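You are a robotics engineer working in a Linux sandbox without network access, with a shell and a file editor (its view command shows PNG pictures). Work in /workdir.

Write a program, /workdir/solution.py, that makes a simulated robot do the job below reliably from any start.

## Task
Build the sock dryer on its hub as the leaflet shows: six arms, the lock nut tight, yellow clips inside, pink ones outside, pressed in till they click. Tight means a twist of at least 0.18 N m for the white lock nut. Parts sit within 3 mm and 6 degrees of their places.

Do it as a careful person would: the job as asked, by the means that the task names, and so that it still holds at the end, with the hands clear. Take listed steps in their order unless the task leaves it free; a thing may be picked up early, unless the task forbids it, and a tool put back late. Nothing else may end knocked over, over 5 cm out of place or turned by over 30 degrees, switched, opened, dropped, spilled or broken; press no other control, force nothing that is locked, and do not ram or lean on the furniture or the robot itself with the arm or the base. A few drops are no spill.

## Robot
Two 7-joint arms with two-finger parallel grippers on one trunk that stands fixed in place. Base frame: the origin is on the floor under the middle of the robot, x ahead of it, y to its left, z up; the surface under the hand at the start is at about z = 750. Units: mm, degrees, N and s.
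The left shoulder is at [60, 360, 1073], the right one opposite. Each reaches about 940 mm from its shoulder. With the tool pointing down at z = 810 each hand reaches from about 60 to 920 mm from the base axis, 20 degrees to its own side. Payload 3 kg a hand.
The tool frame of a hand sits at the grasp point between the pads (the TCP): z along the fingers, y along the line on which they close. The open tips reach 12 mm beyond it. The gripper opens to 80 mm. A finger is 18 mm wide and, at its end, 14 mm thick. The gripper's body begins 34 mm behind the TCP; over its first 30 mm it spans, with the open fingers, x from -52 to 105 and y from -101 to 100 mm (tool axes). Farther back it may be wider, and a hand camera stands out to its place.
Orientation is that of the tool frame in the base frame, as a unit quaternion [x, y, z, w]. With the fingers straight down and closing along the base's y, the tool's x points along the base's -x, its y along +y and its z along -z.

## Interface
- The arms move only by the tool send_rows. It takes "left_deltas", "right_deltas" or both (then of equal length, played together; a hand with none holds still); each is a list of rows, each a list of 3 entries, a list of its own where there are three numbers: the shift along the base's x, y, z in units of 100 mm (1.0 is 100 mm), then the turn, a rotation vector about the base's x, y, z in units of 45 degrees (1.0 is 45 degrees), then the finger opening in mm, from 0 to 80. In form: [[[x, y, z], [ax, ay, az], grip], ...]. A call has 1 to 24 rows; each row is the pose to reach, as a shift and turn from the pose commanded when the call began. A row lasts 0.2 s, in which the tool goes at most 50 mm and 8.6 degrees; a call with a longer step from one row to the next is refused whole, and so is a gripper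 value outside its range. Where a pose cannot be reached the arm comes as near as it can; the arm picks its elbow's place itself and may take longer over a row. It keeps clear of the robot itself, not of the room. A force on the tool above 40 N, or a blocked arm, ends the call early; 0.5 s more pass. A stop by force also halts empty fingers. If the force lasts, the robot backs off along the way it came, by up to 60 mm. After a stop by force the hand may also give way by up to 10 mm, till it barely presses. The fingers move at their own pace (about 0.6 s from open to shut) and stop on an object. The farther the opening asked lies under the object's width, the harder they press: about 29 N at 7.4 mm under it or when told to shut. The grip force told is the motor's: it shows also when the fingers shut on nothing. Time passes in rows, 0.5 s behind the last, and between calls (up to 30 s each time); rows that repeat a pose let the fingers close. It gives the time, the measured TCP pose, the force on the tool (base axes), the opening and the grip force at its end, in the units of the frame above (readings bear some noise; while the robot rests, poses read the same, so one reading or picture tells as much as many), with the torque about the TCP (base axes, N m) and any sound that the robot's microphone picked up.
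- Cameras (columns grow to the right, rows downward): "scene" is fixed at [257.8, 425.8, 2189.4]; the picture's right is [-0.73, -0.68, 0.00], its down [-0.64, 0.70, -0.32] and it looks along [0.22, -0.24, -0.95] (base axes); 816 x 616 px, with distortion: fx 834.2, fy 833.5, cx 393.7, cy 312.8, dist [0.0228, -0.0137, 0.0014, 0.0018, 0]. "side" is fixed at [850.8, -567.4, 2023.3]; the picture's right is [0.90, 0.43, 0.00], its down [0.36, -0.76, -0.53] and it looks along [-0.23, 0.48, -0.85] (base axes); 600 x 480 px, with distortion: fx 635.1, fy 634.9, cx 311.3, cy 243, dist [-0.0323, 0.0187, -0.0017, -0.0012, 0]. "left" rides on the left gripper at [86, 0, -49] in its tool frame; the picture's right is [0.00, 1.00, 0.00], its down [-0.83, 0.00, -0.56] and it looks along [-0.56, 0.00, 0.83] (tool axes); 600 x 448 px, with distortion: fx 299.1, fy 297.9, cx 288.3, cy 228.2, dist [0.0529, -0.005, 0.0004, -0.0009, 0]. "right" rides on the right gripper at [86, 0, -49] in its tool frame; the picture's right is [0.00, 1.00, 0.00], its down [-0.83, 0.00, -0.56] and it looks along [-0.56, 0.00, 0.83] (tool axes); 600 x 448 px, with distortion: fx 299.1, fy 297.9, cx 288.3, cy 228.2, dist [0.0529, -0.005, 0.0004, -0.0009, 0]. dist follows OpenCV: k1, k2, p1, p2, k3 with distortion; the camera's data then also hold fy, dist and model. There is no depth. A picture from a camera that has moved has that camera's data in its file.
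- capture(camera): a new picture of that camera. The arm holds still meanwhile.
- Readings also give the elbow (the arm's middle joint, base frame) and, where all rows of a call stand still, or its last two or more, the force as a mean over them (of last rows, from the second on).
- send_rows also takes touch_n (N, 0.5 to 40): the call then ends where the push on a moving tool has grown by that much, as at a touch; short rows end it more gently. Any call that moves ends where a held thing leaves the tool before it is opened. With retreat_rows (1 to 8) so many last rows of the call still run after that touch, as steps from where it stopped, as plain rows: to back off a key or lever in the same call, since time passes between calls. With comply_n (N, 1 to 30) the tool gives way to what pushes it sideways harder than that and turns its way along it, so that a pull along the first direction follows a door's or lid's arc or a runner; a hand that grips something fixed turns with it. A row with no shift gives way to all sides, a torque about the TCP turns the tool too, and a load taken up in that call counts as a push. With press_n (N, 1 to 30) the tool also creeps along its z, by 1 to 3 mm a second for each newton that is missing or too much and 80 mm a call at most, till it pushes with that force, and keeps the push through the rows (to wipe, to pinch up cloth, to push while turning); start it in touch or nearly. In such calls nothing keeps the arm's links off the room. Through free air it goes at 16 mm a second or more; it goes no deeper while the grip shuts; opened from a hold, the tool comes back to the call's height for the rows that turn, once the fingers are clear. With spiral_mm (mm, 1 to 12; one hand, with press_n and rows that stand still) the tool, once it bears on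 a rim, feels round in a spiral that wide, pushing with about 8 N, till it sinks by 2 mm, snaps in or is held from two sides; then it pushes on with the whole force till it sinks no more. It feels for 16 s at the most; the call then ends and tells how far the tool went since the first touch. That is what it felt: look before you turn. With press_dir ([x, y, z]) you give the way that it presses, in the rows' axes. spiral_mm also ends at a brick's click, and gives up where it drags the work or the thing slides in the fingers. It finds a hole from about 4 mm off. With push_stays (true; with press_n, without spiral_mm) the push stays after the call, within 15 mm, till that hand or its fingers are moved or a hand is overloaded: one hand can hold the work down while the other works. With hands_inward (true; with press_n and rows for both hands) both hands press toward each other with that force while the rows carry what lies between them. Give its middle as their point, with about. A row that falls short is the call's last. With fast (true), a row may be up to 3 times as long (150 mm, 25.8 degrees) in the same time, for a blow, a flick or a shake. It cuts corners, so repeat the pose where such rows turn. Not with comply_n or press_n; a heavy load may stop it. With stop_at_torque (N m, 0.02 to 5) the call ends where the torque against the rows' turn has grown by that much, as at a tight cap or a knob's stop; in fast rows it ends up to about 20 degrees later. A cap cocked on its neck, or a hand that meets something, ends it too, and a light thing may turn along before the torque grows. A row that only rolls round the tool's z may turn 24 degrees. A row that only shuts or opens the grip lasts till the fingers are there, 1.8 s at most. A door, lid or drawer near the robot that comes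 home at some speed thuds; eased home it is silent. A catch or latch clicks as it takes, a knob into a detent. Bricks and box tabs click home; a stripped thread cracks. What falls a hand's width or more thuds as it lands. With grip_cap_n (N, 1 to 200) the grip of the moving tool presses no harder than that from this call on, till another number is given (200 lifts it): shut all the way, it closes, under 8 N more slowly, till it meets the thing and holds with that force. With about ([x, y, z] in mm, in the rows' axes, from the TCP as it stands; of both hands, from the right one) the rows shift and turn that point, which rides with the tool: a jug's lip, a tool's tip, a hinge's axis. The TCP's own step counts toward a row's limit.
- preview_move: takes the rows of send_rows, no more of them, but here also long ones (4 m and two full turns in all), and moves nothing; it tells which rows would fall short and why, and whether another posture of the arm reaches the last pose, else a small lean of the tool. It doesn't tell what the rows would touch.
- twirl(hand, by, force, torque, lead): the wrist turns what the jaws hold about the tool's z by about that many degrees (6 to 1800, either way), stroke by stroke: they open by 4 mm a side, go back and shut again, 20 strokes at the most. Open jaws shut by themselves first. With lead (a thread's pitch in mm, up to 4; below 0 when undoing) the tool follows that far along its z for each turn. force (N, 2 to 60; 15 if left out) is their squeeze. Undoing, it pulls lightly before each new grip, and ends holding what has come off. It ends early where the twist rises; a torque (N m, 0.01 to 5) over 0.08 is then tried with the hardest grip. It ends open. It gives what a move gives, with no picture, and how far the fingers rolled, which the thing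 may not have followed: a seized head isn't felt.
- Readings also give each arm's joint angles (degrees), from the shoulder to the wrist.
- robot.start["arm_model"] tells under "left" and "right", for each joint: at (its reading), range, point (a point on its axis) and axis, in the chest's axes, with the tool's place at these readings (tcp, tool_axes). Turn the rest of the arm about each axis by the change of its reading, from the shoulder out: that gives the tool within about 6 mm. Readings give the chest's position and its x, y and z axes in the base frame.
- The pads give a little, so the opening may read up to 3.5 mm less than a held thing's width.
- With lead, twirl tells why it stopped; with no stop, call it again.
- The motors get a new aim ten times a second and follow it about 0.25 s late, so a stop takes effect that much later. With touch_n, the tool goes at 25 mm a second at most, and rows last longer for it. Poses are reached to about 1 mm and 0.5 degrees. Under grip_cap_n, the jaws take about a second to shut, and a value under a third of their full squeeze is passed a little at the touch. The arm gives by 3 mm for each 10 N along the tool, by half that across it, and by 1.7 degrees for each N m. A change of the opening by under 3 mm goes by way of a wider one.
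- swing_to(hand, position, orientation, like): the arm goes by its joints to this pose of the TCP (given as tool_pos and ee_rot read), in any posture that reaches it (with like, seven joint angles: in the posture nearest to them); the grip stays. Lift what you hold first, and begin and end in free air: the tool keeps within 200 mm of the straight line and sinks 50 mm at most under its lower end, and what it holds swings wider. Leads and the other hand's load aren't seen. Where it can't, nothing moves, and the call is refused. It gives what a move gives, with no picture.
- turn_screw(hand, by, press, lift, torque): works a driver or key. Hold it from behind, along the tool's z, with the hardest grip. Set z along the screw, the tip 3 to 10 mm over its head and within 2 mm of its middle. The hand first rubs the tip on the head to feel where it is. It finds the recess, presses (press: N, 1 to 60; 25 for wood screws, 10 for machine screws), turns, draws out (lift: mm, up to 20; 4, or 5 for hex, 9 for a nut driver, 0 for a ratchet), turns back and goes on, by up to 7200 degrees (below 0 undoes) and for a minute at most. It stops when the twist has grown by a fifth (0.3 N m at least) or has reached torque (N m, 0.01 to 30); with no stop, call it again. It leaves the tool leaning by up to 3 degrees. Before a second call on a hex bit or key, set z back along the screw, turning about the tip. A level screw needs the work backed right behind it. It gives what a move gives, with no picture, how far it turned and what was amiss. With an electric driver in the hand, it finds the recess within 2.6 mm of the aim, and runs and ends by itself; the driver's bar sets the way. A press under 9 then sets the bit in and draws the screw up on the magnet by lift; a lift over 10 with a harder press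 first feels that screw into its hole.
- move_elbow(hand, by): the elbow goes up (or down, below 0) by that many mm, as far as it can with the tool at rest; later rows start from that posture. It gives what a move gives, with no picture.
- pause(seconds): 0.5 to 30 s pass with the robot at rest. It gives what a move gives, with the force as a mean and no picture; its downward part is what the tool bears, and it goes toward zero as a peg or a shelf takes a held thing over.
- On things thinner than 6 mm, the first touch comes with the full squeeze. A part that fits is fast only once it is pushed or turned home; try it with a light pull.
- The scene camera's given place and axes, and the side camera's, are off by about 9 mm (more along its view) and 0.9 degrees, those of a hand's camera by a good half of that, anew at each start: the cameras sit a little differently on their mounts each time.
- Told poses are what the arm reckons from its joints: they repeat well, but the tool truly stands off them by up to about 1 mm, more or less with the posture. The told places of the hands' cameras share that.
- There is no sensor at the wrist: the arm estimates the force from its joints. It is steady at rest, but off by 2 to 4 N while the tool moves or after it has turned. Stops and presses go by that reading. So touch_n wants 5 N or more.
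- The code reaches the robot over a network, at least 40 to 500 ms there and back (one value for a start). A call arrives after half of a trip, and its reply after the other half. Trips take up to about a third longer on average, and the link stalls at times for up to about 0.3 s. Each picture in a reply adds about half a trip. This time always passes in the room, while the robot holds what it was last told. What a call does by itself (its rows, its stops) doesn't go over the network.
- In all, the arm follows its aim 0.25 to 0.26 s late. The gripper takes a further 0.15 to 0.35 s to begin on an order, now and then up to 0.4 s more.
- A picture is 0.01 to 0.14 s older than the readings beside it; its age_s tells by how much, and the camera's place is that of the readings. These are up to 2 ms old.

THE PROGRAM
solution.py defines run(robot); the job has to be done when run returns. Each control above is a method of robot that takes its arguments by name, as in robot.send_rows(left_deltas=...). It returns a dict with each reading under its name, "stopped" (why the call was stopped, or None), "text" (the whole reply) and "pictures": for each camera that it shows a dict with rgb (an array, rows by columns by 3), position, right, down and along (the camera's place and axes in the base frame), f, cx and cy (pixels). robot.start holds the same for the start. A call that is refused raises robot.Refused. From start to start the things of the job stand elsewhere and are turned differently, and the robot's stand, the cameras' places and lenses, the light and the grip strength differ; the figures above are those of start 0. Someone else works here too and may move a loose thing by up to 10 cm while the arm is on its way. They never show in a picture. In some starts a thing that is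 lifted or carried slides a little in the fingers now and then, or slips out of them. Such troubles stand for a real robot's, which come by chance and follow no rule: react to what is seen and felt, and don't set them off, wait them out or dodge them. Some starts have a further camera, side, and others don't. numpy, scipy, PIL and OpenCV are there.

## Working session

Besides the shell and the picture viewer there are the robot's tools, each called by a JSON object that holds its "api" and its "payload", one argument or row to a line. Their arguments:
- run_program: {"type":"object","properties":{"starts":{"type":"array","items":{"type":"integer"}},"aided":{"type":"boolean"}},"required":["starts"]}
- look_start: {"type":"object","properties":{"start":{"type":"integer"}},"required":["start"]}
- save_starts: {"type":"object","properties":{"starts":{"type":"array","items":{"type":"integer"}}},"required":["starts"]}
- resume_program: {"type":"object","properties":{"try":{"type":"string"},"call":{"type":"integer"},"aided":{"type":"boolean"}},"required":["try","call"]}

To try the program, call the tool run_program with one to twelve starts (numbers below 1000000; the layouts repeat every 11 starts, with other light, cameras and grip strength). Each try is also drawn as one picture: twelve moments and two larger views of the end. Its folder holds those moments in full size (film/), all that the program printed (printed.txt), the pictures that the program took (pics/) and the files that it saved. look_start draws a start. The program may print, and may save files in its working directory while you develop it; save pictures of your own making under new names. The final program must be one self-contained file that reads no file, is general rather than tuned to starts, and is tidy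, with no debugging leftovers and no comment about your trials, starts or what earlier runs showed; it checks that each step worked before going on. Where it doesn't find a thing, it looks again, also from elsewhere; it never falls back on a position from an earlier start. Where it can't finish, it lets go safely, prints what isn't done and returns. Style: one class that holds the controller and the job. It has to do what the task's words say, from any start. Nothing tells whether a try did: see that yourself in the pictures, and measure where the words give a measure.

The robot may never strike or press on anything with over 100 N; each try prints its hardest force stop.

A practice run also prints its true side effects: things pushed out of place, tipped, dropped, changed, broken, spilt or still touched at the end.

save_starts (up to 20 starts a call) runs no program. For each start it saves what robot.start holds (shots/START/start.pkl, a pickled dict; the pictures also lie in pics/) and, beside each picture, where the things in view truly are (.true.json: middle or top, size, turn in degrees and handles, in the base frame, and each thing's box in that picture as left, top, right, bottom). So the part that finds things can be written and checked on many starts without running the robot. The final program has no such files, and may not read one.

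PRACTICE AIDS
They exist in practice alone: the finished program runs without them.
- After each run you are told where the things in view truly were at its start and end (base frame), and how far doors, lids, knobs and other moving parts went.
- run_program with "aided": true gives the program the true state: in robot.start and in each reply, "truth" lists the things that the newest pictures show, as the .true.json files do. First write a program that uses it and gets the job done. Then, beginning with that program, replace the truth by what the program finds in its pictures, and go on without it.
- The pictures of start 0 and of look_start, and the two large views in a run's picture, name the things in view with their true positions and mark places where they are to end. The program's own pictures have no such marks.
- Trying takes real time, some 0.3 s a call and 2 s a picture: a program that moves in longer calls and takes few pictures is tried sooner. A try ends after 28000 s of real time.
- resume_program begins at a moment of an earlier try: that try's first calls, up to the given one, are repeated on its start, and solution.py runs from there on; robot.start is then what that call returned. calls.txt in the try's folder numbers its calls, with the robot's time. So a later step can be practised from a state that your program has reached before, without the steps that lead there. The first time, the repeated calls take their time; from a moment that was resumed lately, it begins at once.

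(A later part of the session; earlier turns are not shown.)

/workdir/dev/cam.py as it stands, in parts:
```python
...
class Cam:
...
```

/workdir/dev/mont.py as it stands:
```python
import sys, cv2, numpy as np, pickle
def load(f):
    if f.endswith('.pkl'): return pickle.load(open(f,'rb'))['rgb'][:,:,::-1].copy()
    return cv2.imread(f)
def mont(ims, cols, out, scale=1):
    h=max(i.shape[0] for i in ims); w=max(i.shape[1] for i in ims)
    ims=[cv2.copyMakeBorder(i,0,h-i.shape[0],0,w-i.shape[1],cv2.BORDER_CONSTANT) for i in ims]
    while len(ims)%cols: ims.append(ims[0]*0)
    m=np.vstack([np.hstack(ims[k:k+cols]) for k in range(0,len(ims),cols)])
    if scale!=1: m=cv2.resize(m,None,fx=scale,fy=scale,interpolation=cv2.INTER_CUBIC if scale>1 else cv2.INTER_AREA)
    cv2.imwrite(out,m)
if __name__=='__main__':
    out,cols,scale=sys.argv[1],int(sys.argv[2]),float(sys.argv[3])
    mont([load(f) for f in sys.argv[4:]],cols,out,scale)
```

{"api": "run_program", "payload": {
  "starts": [3],
  "aided": true
}}

```text
start 3: the program ran to its end; ended at 142 s after 118 calls; force stops 4, the hardest at 40 N; side effects: none; picture: runs/005_start3/film.png
truly, at the start (base frame, mm): teal dryer arm middle [706.0, 92.0, 758.0], turned -147.0 degrees; teal dryer arm middle [556.0, 161.0, 758.0], turned -176.0 degrees; teal dryer arm middle [552.0, 248.0, 758.0], turned -167.0 degrees; teal dryer arm middle [767.0, 188.0, 758.0], turned -168.0 degrees; teal dryer arm middle [602.0, 328.0, 758.0], turned -175.0 degrees; teal dryer arm middle [785.0, 308.0, 758.0], turned -34.0 degrees; yellow swivel clip middle [507.0, -249.0, 788.0], turned -14.0 degrees; yellow swivel clip middle [508.0, -294.0, 788.0], turned -3.0 degrees; yellow swivel clip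 middle [509.0, -339.0, 788.0], turned 8.0 degrees; yellow swivel clip middle [553.0, -248.0, 788.0], turned -11.0 degrees; yellow swivel clip middle [554.0, -293.0, 788.0], turned 0.0 degrees; yellow swivel clip middle [555.0, -338.0, 788.0], turned 11.0 degrees; pink swivel clip middle [654.0, -381.0, 788.0], turned -2.0 degrees; pink swivel clip middle [664.0, -425.0, 788.0], turned 9.0 degrees; pink swivel clip middle [674.0, -469.0, 788.0], turned 20.0 degrees; pink swivel clip middle [699.0, -371.0, 788.0], turned 1.0 degrees
truly, at the end (base frame, mm): teal dryer arm middle [706.0, 92.0, 758.0], turned -147.0 degrees; teal dryer arm middle [596.0, -142.0, 836.0], turned -151.0 degrees; teal dryer arm middle [733.0, -119.0, 846.0], turned -53.0 degrees; teal dryer arm middle [767.0, 188.0, 758.0], turned -168.0 degrees; teal dryer arm middle [597.0, -58.0, 836.0], turned 149.0 degrees; teal dryer arm middle [785.0, 308.0, 758.0], turned -34.0 degrees; yellow swivel clip middle [507.0, -249.0, 788.0], turned -14.0 degrees; yellow swivel clip middle [558.0, -164.0, 869.0], turned 30.0 degrees; yellow swivel clip middle [595.0, -142.0, 867.0], turned 30.0 degrees; yellow swivel clip middle [553.0, -248.0, 788.0], turned -11.0 degrees; yellow swivel clip middle [553.0, -293.0, 788.0], turned 0.0 degrees; yellow swivel clip middle [554.0, -338.0, 788.0], turned 11.0 degrees; pink swivel clip middle [654.0, -381.0, 788.0], turned -2.0 degrees; pink swivel clip middle [664.0, -425.0, 788.0], turned 9.0 degrees; pink swivel clip middle [674.0, -469.0, 788.0], turned 20.0 degrees; pink swivel clip middle [699.0, -371.0, 788.0], turned 1.0 degrees
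ht hand): the force on the tool passed its limit at 40 N (the readings are from after the stop); the commanded pose is now the measured one
    >> stopped in row 4 (right hand): the force on the tool passed its limit at 40 N (the readings are from after the stop); the commanded pose is now the measured one ['stops so far: 3, the hardest at 40 N', 'stopped in row 4 (right hand): the force on the tool passed its limit at 40 N (the readings are from after the stop); the commanded pose is now the measured one'] ['stops so far', 'stopped in row 4 (right hand)']
z884 t 131.2 [554.8, -168.5, 889.7] [-0.259, 0.966, 0.0, 0.004] F [1.6, -1.7, 4.2] T [0.07, 0.22, 0.04] o 11.9 21.0 q [12.2, 13.3, 8.8, 131.7, -3.5, 34.8, -6.3]
    >> None ['stops so far: 3, the hardest at 40 N'] ['stops so far']
z882 t 132.6 [554.4, -168.4, 889.6] [-0.259, 0.966, -0.001, 0.008] F [2.1, -2.5, 15.8] T [0.06, 0.03, 0.09] o 11.9 21.4 q [12.3, 13.2, 8.7, 132.0, -3.7, 34.1, -6.1]
STOP stopped in row 5 (right hand): the force on the tool passed its limit at 40 N (the readings are from after the stop); the commanded pose is now the measured one
    >> stopped in row 5 (right hand): the force on the tool passed its limit at 40 N (the readings are from after the stop); the commanded pose is now the measured one ['stops so far: 4, the hardest at 40 N', 'stopped in row 5 (right hand): the force on the tool passed its limit at 40 N (the readings are from after the stop); the commanded pose is now the measured one'] ['stops so far', 'stopped in row 5 (right hand)']
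z880 t 134.1 [552.6, -168.4, 883.7] [-0.259, 0.966, 0.001, 0.006] F [2.2, 1.4, 0.7] T [-0.13, 0.15, 0.09] o 11.9 21.0 q [12.3, 13.7, 8.7, 132.3, -3.8, 33.5, -6.0]
    >> None ['stops so far: 4, the hardest at 40 N'] ['stops so far']
z878 t 135.2 [553.5, -168.3, 883.6] [-0.259, 0.966, 0.0, 0.007] F [0.1, -0.9, 11.7] T [-0.12, 0.18, 0.02] o 11.9 21.1 q [12.3, 13.9, 8.7, 132.1, -3.8, 33.5, -6.1]
    >> None ['stops so far: 4, the hardest at 40 N'] ['stops so far']
z876 t 136.6 [554.4, -168.6, 878.4] [-0.259, 0.966, 0.002, 0.011] F [0.9, 1.1, 16.8] T [0.18, 0.16, 0.12] o 11.9 21.0 q [12.2, 14.5, 8.6, 132.3, -3.9, 32.1, -6.1]
relax t 137.5 [552.4, -170.0, 878.2] [-0.259, 0.966, 0.0, 0.006] F [5.1, 0.9, 3.3] T [0.15, 0.09, 0.09] o 11.9 21.4 q [12.3, 14.3, 8.6, 132.5, -4.1, 32.9, -6.0]
pull t 138.4 [551.1, -169.6, 885.5] [-0.259, 0.966, 0.003, 0.002] F [1.5, -0.7, -0.9] T [0.2, 0.1, 0.07] o 11.9 21.1 q [12.0, 13.4, 8.9, 132.3, -3.1, 34.3, -6.7]
```

```bash
cd /workdir; cat runs/005_start3/printed.txt | sed 's/ q \[.*//' | cut -c1-260 | head -48
```

```text
hub0 [658. -91. 940.] t 5.0 [657.7, -91.0, 940.0] [0.302, 0.953, -0.002, 0.0] F [-0.6, -1.8, -1.5] T [0.18, -0.08, 0.05] o 80.1 0.0
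hub1 [669. -99. 978.] t 6.2 [665.5, -95.9, 965.9] [0.299, 0.95, 0.026, -0.087] F [-0.4, -1.2, 1.4] T [0.15, -0.11, -0.02] o 80.1 0.0
hub2 [ 663. -106.  932.] t 9.3 [662.5, -105.8, 932.0] [-0.34, 0.94, 0.001, 0.002] F [0.6, -0.9, 0.1] T [0.09, -0.03, 0.0] o 80.1 0.0
hub3 [674. -91. 932.] t 14.1 [673.5, -90.9, 931.5] [0.82, 0.572, 0.0, 0.001] F [-1.2, -0.1, 2.0] T [0.0, 0.0, -0.16] o 80.1 0.1
hub4 [642. -89. 927.] t 17.6 [641.6, -89.0, 927.1] [0.962, -0.17, 0.211, 0.038] F [-1.3, -1.4, 0.3] T [0.04, 0.02, 0.05] o 80.1 0.0
hub5 [625. -68. 946.] t 22.9 [624.5, -68.0, 946.0] [0.298, 0.946, -0.037, 0.124] F [-0.5, 0.2, -1.0] T [-0.08, -0.06, 0.12] o 80.1 0.0
grasp t 32.5 [620.7, 329.2, 764.8] [-0.044, 0.999, 0.003, 0.0] F [-0.2, -0.2, 0.3] T [0.04, -0.1, 0.0] o 13.4 21.0
over [614.00834875 -67.2        840.        ] t 37.2 [613.7, -66.7, 862.0] [0.259, 0.966, 0.0, 0.001] F [-0.2, -1.1, 1.0] T [0.03, 0.02, -0.06] o 13.4 21.1
    >> None [] []
in t 39.1 [614.1, -66.9, 842.4] [0.259, 0.966, 0.0, -0.001] F [0.5, 0.3, 7.4] T [0.15, 0.25, 0.13] o 13.4 20.5
STOP stopped in row 2 (left hand): the force on the tool passed its limit at 40 N (the readings are from after the stop); the commanded pose is now the measured one
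grasp t 51.1 [570.8, 252.1, 765.3] [0.994, 0.113, 0.0, -0.001] F [-0.5, -0.6, 1.0] T [0.11, 0.0, -0.23] o 13.4 21.4
over [ 726.59165125 -132.2         840.        ] t 57.4 [716.4, -108.5, 898.3] [0.327, 0.945, 0.001, 0.0] F [0.6, 0.0, -1.8] T [0.09, -0.04, -0.03] o 13.4 21.1
    >> None ['left hand out of reach, approached as far as the arm can: row 3 (row 3: the arm is stretched; short by 5.0 mm and 0.0 degrees)', 'stops so far: 1, the hardest at 40 N'] ['left hand out of reach, approached as far as the arm can', 'stops so far']
in t 58.6 [716.2, -109.7, 891.6] [0.319, 0.948, 0.0, 0.0] F [-2.5, 0.8, 0.5] T [-0.06, -0.19, 0.05] o 13.4 20.3
grasp t 69.5 [575.0, 162.4, 764.6] [-0.036, 0.999, 0.001, 0.001] F [0.6, 0.4, -0.5] T [0.07, -0.04, 0.15] o 13.4 21.0
over [ 613.53251573 -133.97583302  840.        ] t 73.8 [613.7, -133.6, 862.4] [-0.26, 0.966, -0.001, 0.001] F [-0.4, 0.0, 1.2] T [0.15, -0.18, 0.05] o 13.4 20.6
    >> None ['stops so far: 1, the hardest at 40 N'] ['stops so far']
in t 75.7 [614.3, -134.0, 842.5] [-0.26, 0.966, -0.001, 0.0] F [-1.4, 2.7, 6.1] T [-0.11, -0.06, 0.14] o 13.4 20.7
STOP stopped in row 2 (left hand): the force on the tool passed its limit at 40 N (the readings are from after the stop); the commanded pose is now the measured one
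grasp t 95.5 [509.4, -339.2, 806.0] [-0.069, 0.998, -0.001, 0.001] F [-0.9, -1.0, 0.0] T [0.05, -0.27, 0.07] o 11.9 20.3
over [ 597.55386608 -141.7         840.        ] t 99.3 [597.2, -142.0, 899.1] [-0.258, 0.966, -0.001, 0.002] F [2.8, -1.1, -0.5] T [0.18, 0.12, 0.04] o 11.9 21.4
    >> None ['stops so far: 2, the hardest at 40 N'] ['stops so far']
z892 t 100.8 [597.2, -142.2, 892.2] [-0.258, 0.966, -0.002, 0.003] F [1.0, -1.3, 0.6] T [0.07, 0.04, 0.08] o 11.9 20.7
    >> None ['stops so far: 2, the hardest at 40 N'] ['stops so far']
z890 t 101.6 [597.1, -142.2, 890.1] [-0.258, 0.966, -0.001, 0.002] F [1.7, -1.2, 0.5] T [0.15, 0.05, 0.18] o 11.9 21.2
    >> None ['stops so far: 2, the hardest at 40 N'] ['stops so far']
z888 t 102.4 [597.2, -142.3, 888.2] [-0.258, 0.966, -0.002, 0.002] F [0.9, -0.4, 0.3] T [0.12, -0.06, 0.17] o 11.9 21.3
    >> None ['stops so far: 2, the hardest at 40 N'] ['stops so far']
z886 t 103.2 [597.2, -142.3, 886.2] [-0.258, 0.966, -0.002, 0.002] F [2.0, -0.1, 0.7] T [0.06, 0.14, 0.07] o 11.9 20.4
    >> None ['heard: snap', 'stops so far: 2, the hardest at 40 N'] ['heard', 'stops so far']
z884 t 103.9 [597.4, -142.4, 884.2] [-0.258, 0.966, -0.002, 0.002] F [1.4, -0.5, 1.6] T [-0.02, 0.14, 0.16] o 11.9 20.8
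    >> None ['stops so far: 2, the hardest at 40 N'] ['stops so far']
z882 t 104.7 [597.4, -142.4, 884.2] [-0.258, 0.966, -0.001, 0.002] F [0.7, -0.9, 5.5] T [0.05, 0.17, 0.11] o 11.9 21.2
    >> None ['stops so far: 2, the hardest at 40 N'] ['stops so far']
z880 t 105.8 [597.9, -142.3, 884.2] [-0.257, 0.966, 0.001, 0.0] F [-1.4, -3.1, 13.2] T [-0.26, 0.22, 0.09] o 11.9 21.2
    >> None ['stops so far: 2, the hardest at 40 N'] ['stops so far']
z878 t 107.2 [599.0, -141.6, 883.2] [-0.26, 0.965, -0.001, 0.001] F [-5.5, -5.4, 23.6] T [-0.06, 0.08, 0.05] o 11.9 21.2
    >> None ['stops so far: 2, the hardest at 40 N'] ['stops so far']
z876 t 108.6 [599.1, -141.1, 881.3] [-0.26, 0.965, -0.002, 0.002] F [-4.2, -7.4, 34.4] T [-0.04, 0.13, 0.21] o 11.9 20.9
relax t 109.5 [599.0, -141.2, 881.3] [-0.26, 0.966, 0.0, 0.004] F [4.0, -3.6, 23.6] T [0.11, 0.06, 0.1] o 11.9 21.3
pull t 110.2 [596.8, -141.0, 881.6] [-0.258, 0.966, 0.002, 0.003] F [7.7, -1.5, 13.4] T [0.31, -0.27, 0.03] o 11.9 20.9
grasp t 120.8 [507.5, -293.1, 806.2] [0.024, 1.0, -0.002, -0.001] F [-1.9, 1.7, -0.1] T [-0.19, -0.27, 0.06] o 11.9 21.1
over [ 552.83753238 -169.24903811  840.        ] t 124.8 [552.7, -168.8, 899.5] [-0.259, 0.966, -0.003, 0.0] F [2.1, -1.0, -0.3] T [0.05, 0.09, 0.02] o 11.9 21.3
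    >> None ['stops so far: 2, the hardest at 40 N'] ['stops so far']
z892 t 126.2 [552.8, -168.7, 893.4] [-0.259, 0.966, -0.003, 0.0] F [2.2, -1.2, 2.8] T [0.16, 0.25, 0.19] o 11.9 20.5
    >> None ['stops so far: 2, the hardest at 40 N'] ['stops so far']
z890 t 127.2 [552.9, -169.0, 893.4] [-0.259, 0.966, 0.002, 0.0] F [2.2, 0.0, 7.8] T [0.13, 0.19, 0.23] o 11.9 21.2
```

```bash
cd /workdir; R=runs/005_start3; cat $R/calls.txt | sed -n '24,42p;58,78p' | cut -c1-120 | paste - - -; grep -n -E "^(grasp|in|over)" $R/printed.txt | sed 's/F .*q/q/' | cut -c1-200; ls $R/film;  python3 -c "
import sys,glob; sys.path.insert(0,'dev')
from mont import *
mont([load('$R/'+n+'.pkl') for n in ['arm0_4','arm1_0','arm1_1','arm2_4','nut0','nut1','clip0_0','clip0_1','clip1_3']],3,'v/a.png',.9)
from cam import *
for n in ['arm0_4','arm1_0','arm1_1','arm2_4','nut0','nut1','clip0_0']: print(n,Cam('$R/'+n+'.pkl').p['tcp'])
"
```

```text
24 37.2 s send_rows	25 37.3 s capture	26 39.1 s send_rows
27 39.2 s capture	28 40.2 s send_rows	29 41.6 s send_rows
30 41.6 s capture	31 44.0 s send_rows	32 46.8 s send_rows
33 46.9 s capture	34 48.3 s send_rows	35 48.3 s capture
36 49.8 s send_rows	37 51.1 s send_rows	38 52.4 s send_rows
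39 56.6 s send_rows	40 57.4 s send_rows	41 57.4 s capture
42 58.6 s send_rows	58 75.7 s send_rows	59 75.7 s capture
60 76.8 s send_rows	61 78.2 s send_rows	62 78.3 s capture
63 82.4 s send_rows	64 85.2 s send_rows	65 85.3 s capture
66 86.9 s send_rows	67 86.9 s capture	68 88.2 s send_rows
69 90.7 s send_rows	70 92.8 s send_rows	71 92.9 s capture
72 94.3 s send_rows	73 95.5 s send_rows	74 96.6 s send_rows
75 98.2 s send_rows	76 99.3 s send_rows	77 99.4 s capture
78 100.8 s send_rows		
7:grasp t 32.5 [620.7, 329.2, 764.8] [-0.044, 0.999, 0.003, 0.0] q [1.6, 33.7, 1.3, 122.6, -2.6, 23.8, 10.1]
8:over [614.00834875 -67.2        840.        ] t 37.2 [613.7, -66.7, 862.0] [0.259, 0.966, 0.0, 0.001] q [26.2, 41.3, 13.7, 90.7, -11.9, 49.3, 14.4]
10:in t 39.1 [614.1, -66.9, 842.4] [0.259, 0.966, 0.0, -0.001] q [26.6, 43.4, 13.3, 90.1, -12.3, 48.0, 14.6]
12:grasp t 51.1 [570.8, 252.1, 765.3] [0.994, 0.113, 0.0, -0.001] q [-8.9, 31.6, 17.7, 129.7, -25.4, 21.9, -136.9]
13:over [ 726.59165125 -132.2         840.        ] t 57.4 [716.4, -108.5, 898.3] [0.327, 0.945, 0.001, 0.0] q [33.4, 71.9, 7.1, 28.7, -7.0, 79.7, -1.3]
15:in t 58.6 [716.2, -109.7, 891.6] [0.319, 0.948, 0.0, 0.0] q [33.9, 73.5, 6.2, 26.6, -6.1, 80.0, -0.4]
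16:grasp t 69.5 [575.0, 162.4, 764.6] [-0.036, 0.999, 0.001, 0.001] q [26.9, 32.8, -5.2, 124.7, 6.9, 22.7, 20.4]
17:over [ 613.53251573 -133.97583302  840.        ] t 73.8 [613.7, -133.6, 862.4] [-0.26, 0.966, -0.001, 0.001] q [46.5, 48.7, -6.5, 76.3, 5.9, 55.3, 68.9]
19:in t 75.7 [614.3, -134.0, 842.5] [-0.26, 0.966, -0.001, 0.0] q [46.3, 50.6, -6.3, 75.9, 6.1, 53.7, 68.8]
21:grasp t 95.5 [509.4, -339.2, 806.0] [-0.069, 0.998, -0.001, 0.001] q [3.5, 16.0, -0.7, 146.4, 0.4, 17.4, -5.5]
22:over [ 597.55386608 -141.7         840.        ] t 99.3 [597.2, -142.0, 899.1] [-0.258, 0.966, -0.001, 0.002] q [13.9, 18.9, 8.3, 121.0, -4.5, 40.0, -4.7]
43:grasp t 120.8 [507.5, -293.1, 806.2] [0.024, 1.0, -0.002, -0.001] q [6.6, 16.3, 1.6, 145.7, -2.0, 18.2, 12.8]
44:over [ 552.83753238 -169.24903811  840.        ] t 124.8 [552.7, -168.8, 899.5] [-0.259, 0.966, -0.003, 0.0] q [12.3, 11.9, 8.8, 131.6, -3.5, 36.7, -6.2]
00_0s.png
01_14s.png
02_28s.png
03_39s.png
04_52s.png
05_65s.png
06_82s.png
07_94s.png
08_105s.png
09_116s.png
10_131s.png
11_142s.png
arm0_4 [614.1, -67.3, 910.1]
arm1_0 [571.0, 252.0, 859.7]
arm1_1 [571.1, 251.8, 809.7]
arm2_4 [614.0, -134.3, 910.0]
nut0 [750.0, -249.6, 950.1]
nut1 [800.0, -280.2, 869.7]
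clip0_0 [509.1, -339.3, 840.4]
```

View /workdir/v/a.png

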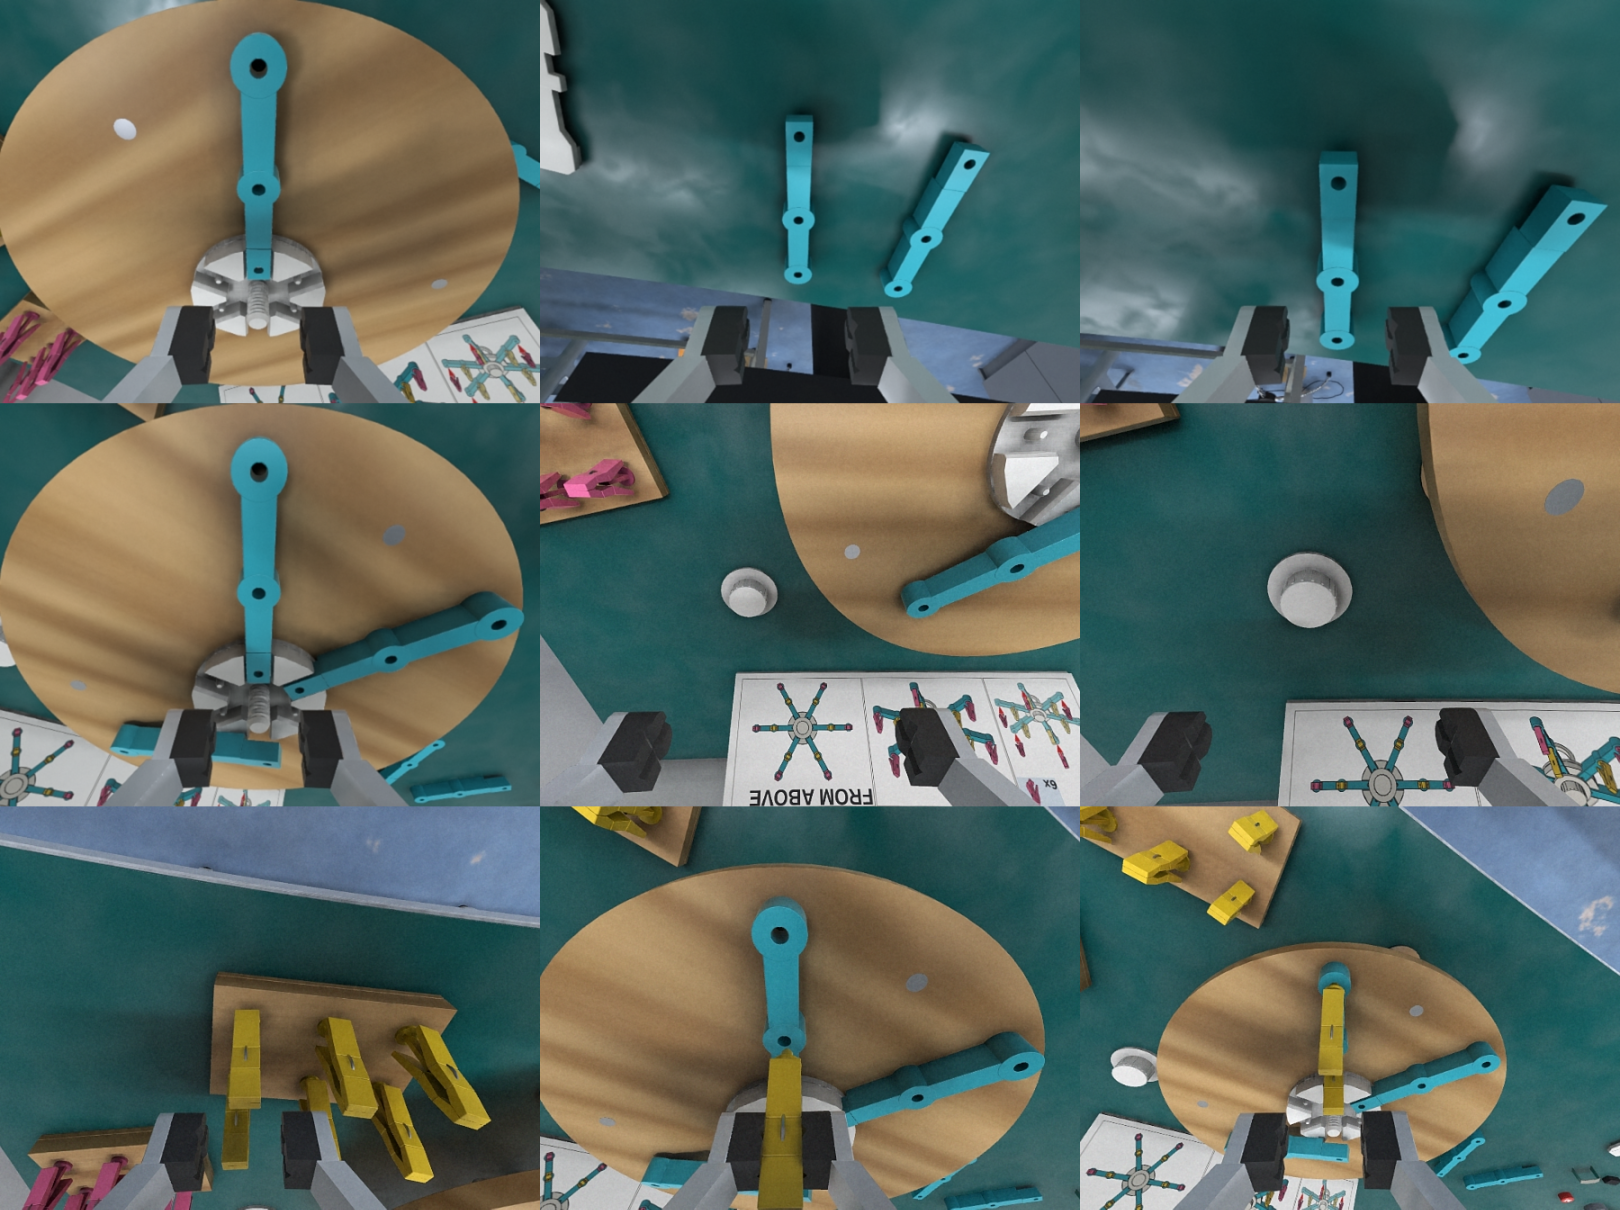

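{"api": "save_starts", "payload": {
  "starts": [11,12,13,14,15,16,17,18,19,20,21,22,23,24,25,26,27,28,29,30]
}}

```text
shots/11: start.pkl, pics/000_scene.true.json, pics/000_right.true.json, pics/000_left.true.json, pics/000_side.true.json
shots/12: start.pkl, pics/000_scene.true.json, pics/000_right.true.json, pics/000_left.true.json, pics/000_side.true.json
shots/13: start.pkl, pics/000_scene.true.json, pics/000_right.true.json, pics/000_left.true.json, pics/000_side.true.json
shots/14: start.pkl, pics/000_scene.true.json, pics/000_right.true.json, pics/000_left.true.json, pics/000_side.true.json
shots/15: start.pkl, pics/000_scene.true.json, pics/000_right.true.json, pics/000_left.true.json, pics/000_side.true.json
shots/16: start.pkl, pics/000_scene.true.json, pics/000_right.true.json, pics/000_left.true.json, pics/000_side.true.json
shots/17: start.pkl, pics/000_scene.true.json, pics/000_right.true.json, pics/000_left.true.json, pics/000_side.true.json
shots/18: start.pkl, pics/000_scene.true.json, pics/000_right.true.json, pics/000_left.true.json, pics/000_side.true.json
shots/19: start.pkl, pics/000_scene.true.json, pics/000_right.true.json, pics/000_left.true.json, pics/000_side.true.json
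shots/20: start.pkl, pics/000_scene.true.json, pics/000_right.true.json, pics/000_left.true.json, pics/000_side.true.json
shots/21: start.pkl, pics/000_scene.true.json, pics/000_right.true.json, pics/000_left.true.json, pics/000_side.true.json
shots/22: start.pkl, pics/000_scene.true.json, pics/000_right.true.json, pics/000_left.true.json, pics/000_side.true.json
shots/23: start.pkl, pics/000_scene.true.json, pics/000_right.true.json, pics/000_left.true.json, pics/000_side.true.json
shots/24: start.pkl, pics/000_scene.true.json, pics/000_right.true.json, pics/000_left.true.json, pics/000_side.true.json
shots/25: start.pkl, pics/000_scene.true.json, pics/000_right.true.json, pics/000_left.true.json, pics/000_side.true.json
shots/26: start.pkl, pics/000_scene.true.json, pics/000_right.true.json, pics/000_left.true.json, pics/000_side.true.json
shots/27: start.pkl, pics/000_scene.true.json, pics/000_right.true.json, pics/000_left.true.json, pics/000_side.true.json
shots/28: start.pkl, pics/000_scene.true.json, pics/000_right.true.json, pics/000_left.true.json, pics/000_side.true.json
shots/29: start.pkl, pics/000_scene.true.json, pics/000_right.true.json, pics/000_left.true.json, pics/000_side.true.json
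shots/30: start.pkl, pics/000_scene.true.json, pics/000_right.true.json, pics/000_left.true.json, pics/000_side.true.json
```

```bash
cd /workdir; cat > dev/col.py <<'EOF'
import sys,json,glob,os; sys.path.insert(0,'dev')
from cam import *
np.set_printoptions(suppress=True,linewidth=200)
S={}
for i in range(31):
    d=pickle.load(open(f'shots/{i}/start.pkl','rb'))
    if i in(0,11,22): print(d['left_tool_pos'],json.load(open(f'shots/{i}/pics/000_scene.true.json'))['things'][0]['centre'],{k:(p['f'],p['cx'],p['rgb'].shape) for k,p in d['pictures'].items()})
    for h in ('left','right'):
        c=Cam(d['pictures'][h]); im=cv2.blur(c.rgb,(2,2)).astype(float); hsv=cv2.cvtColor(c.rgb,cv2.COLOR_RGB2HSV_FULL).astype(float); hsv[...,0]*=360/256
        H,Sa,V=hsv.transpose(2,0,1)
        row={}
        for n,m in dict(table=(H>140)&(H<200)&(Sa>90)&(V<130),wood=(H>15)&(H<44)&(Sa>70)&(V>70),wall=(Sa<45)&(V>110)).items():
            if m.sum()>2000: row[n]=np.median(im[m],0)
        for t in json.load(open(f'shots/{i}/pics/000_{h}.true.json'))['things']:
            l,tp,r,b=t['box']; s=(slice(max(tp,0),b),slice(max(l,0),r)); n=t['name'].split()[0]
            m={'teal':(H[s]>170)&(H[s]<205)&(V[s]>1.5*row.get('table',[0,80])[1])&(Sa[s]>100),'yellow':(H[s]>42)&(H[s]<70)&(Sa[s]>130),'pink':(H[s]>310)&(Sa[s]>80)}[n]
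            if m.sum()>30: row[n]=np.median(im[s][m],0)
        for n in row: S.setdefault(n,[]).append(np.r_[row[n],row.get('wood',[np.nan]*3),row.get('table',[np.nan]*3)])
for n,a in S.items():
    a=np.array(a); L=np.log(a); f=lambda v:np.nanpercentile(v,[0,10,50,90,100]).round(2)
    print(n,len(a),'G',f(a[:,1]),'\n   r-g',f(L[:,0]-L[:,1]),'b-g',f(L[:,2]-L[:,1]),'\n   rel wood r-g',f(L[:,0]-L[:,1]-L[:,3]+L[:,4]),'b-g',f(L[:,2]-L[:,1]-L[:,5]+L[:,4]),'rel table b-g',f(L[:,2]-L[:,1]-L[:,8]+L[:,7]))
EOF
python3 dev/col.py
```

```text
[637.5, 257.4, 1109.5] [839.0, 180.0, 758.0] {'scene': (834.2, 393.7, (616, 816, 3)), 'right': (299.1, 288.3, (448, 600, 3)), 'left': (299.1, 288.3, (448, 600, 3)), 'side': (635.1, 311.3, (480, 600, 3))}Traceback (most recent call last):
  File "/workdir/dev/col.py", line 15, in <module>
    l,tp,r,b=t['box']; s=(slice(max(tp,0),b),slice(max(l,0),r)); n=t['name'].split()[0]
             ~^^^^^^^
KeyError: 'box'
```

```bash
cd /workdir; sed -i "s/l,tp,r,b=t\['box'\]/l,tp,r,b=t.get('box',[0,0,1,1])/" dev/col.py; python3 dev/col.py
```

```text
[637.5, 257.4, 1109.5] [839.0, 180.0, 758.0] {'scene': (834.2, 393.7, (616, 816, 3)), 'right': (299.1, 288.3, (448, 600, 3)), 'left': (299.1, 288.3, (448, 600, 3)), 'side': (635.1, 311.3, (480, 600, 3))}
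[595.4, 276.4, 1127.4] [839.0, 180.0, 758.0] {'scene': (834.2, 393.7, (616, 816, 3)), 'right': (299.1, 288.3, (448, 600, 3)), 'left': (299.1, 288.3, (448, 600, 3)), 'side': (510.9, 311.3, (480, 600, 3))}
[581.4, 259.6, 1065.4] [839.0, 180.0, 758.0] {'scene': (548.4, 393.7, (616, 816, 3)), 'right': (299.1, 288.3, (448, 600, 3)), 'left': (299.1, 288.3, (448, 600, 3)), 'side': (635.1, 311.3, (480, 600, 3))}
table 62 G [ 56.   67.   77.5  97.9 119. ] 
   r-g [-0.95 -0.88 -0.83 -0.76 -0.74] b-g [-0.13 -0.1  -0.05 -0.    0.02] 
   rel wood r-g [-1.16 -1.1  -1.05 -0.99 -0.9 ] b-g [0.3  0.33 0.36 0.38 0.39] rel table b-g [0. 0. 0. 0. 0.]
wood 62 G [ 89.  111.1 131.  162.8 216. ] 
   r-g [0.16 0.19 0.23 0.26 0.29] b-g [-0.5  -0.45 -0.41 -0.37 -0.29] 
   rel wood r-g [0. 0. 0. 0. 0.] b-g [0. 0. 0. 0. 0.] rel table b-g [-0.39 -0.38 -0.36 -0.33 -0.3 ]
wall 62 G [123.  140.1 166.  199.  254. ] 
   r-g [-0.04 -0.03  0.    0.03  0.05] b-g [-0.09 -0.08 -0.03  0.01  0.04] 
   rel wood r-g [-0.27 -0.25 -0.23 -0.2  -0.16] b-g [0.3  0.34 0.38 0.41 0.43] rel table b-g [-0.01  0.01  0.02  0.03  0.05]
teal 50 G [110.   126.   151.   186.65 254.  ] 
   r-g [-1.15 -1.05 -0.99 -0.9  -0.77] b-g [0.   0.01 0.05 0.09 0.12] 
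   rel wood r-g [-1.33 -1.27 -1.23 -1.15 -0.99] b-g [0.4  0.44 0.46 0.48 0.49] rel table b-g [0.04 0.09 0.11 0.11 0.12]
pink 48 G [ 44.   49.7  67.5  86.9 130. ] 
   r-g [0.65 0.69 0.75 0.8  0.84] b-g [0.16 0.21 0.25 0.29 0.32] 
   rel wood r-g [0.46 0.48 0.51 0.55 0.57] b-g [0.54 0.61 0.66 0.69 0.73] rel table b-g [0.21 0.26 0.3  0.33 0.37]
yellow 35 G [ 75.   85.2 115.  145.6 176.5] 
   r-g [0.16 0.17 0.19 0.24 0.27] b-g [-1.61 -1.43 -1.3  -1.08 -0.91] 
   rel wood r-g [-0.08 -0.05 -0.03 -0.02 -0.  ] b-g [-1.14 -1.   -0.89 -0.67 -0.54] rel table b-g [-1.52 -1.36 -1.27 -1.03 -0.9 ]
```

```bash
cd /workdir; cat > dev/col2.py <<'EOF'
import sys; sys.path.insert(0,'dev')
from cam import *
from mont import mont
ims=[]
for f in ['runs/005_start3/arm1_1.pkl','runs/004_start3/arm3.pkl','runs/005_start3/clip0_1.pkl']:
    c=Cam(f); r=cv2.GaussianBlur(c.rgb.astype(np.float32),(0,0),.8)+2; L=np.log(r)
    cm=lambda v,a,b:cv2.applyColorMap(np.clip((v-a)/(b-a)*255,0,255).astype(np.uint8),cv2.COLORMAP_TURBO)
    ims+=[cm(L[...,2]-L[...,1],-.15,.2),cm(L[...,0]-L[...,1],-1.4,0),cm(r[...,2]-r[...,0],-20,160)]
mont(ims,3,'v/a.png',.8)
EOF
python3 dev/col2.py
```

```text
(no output)
```

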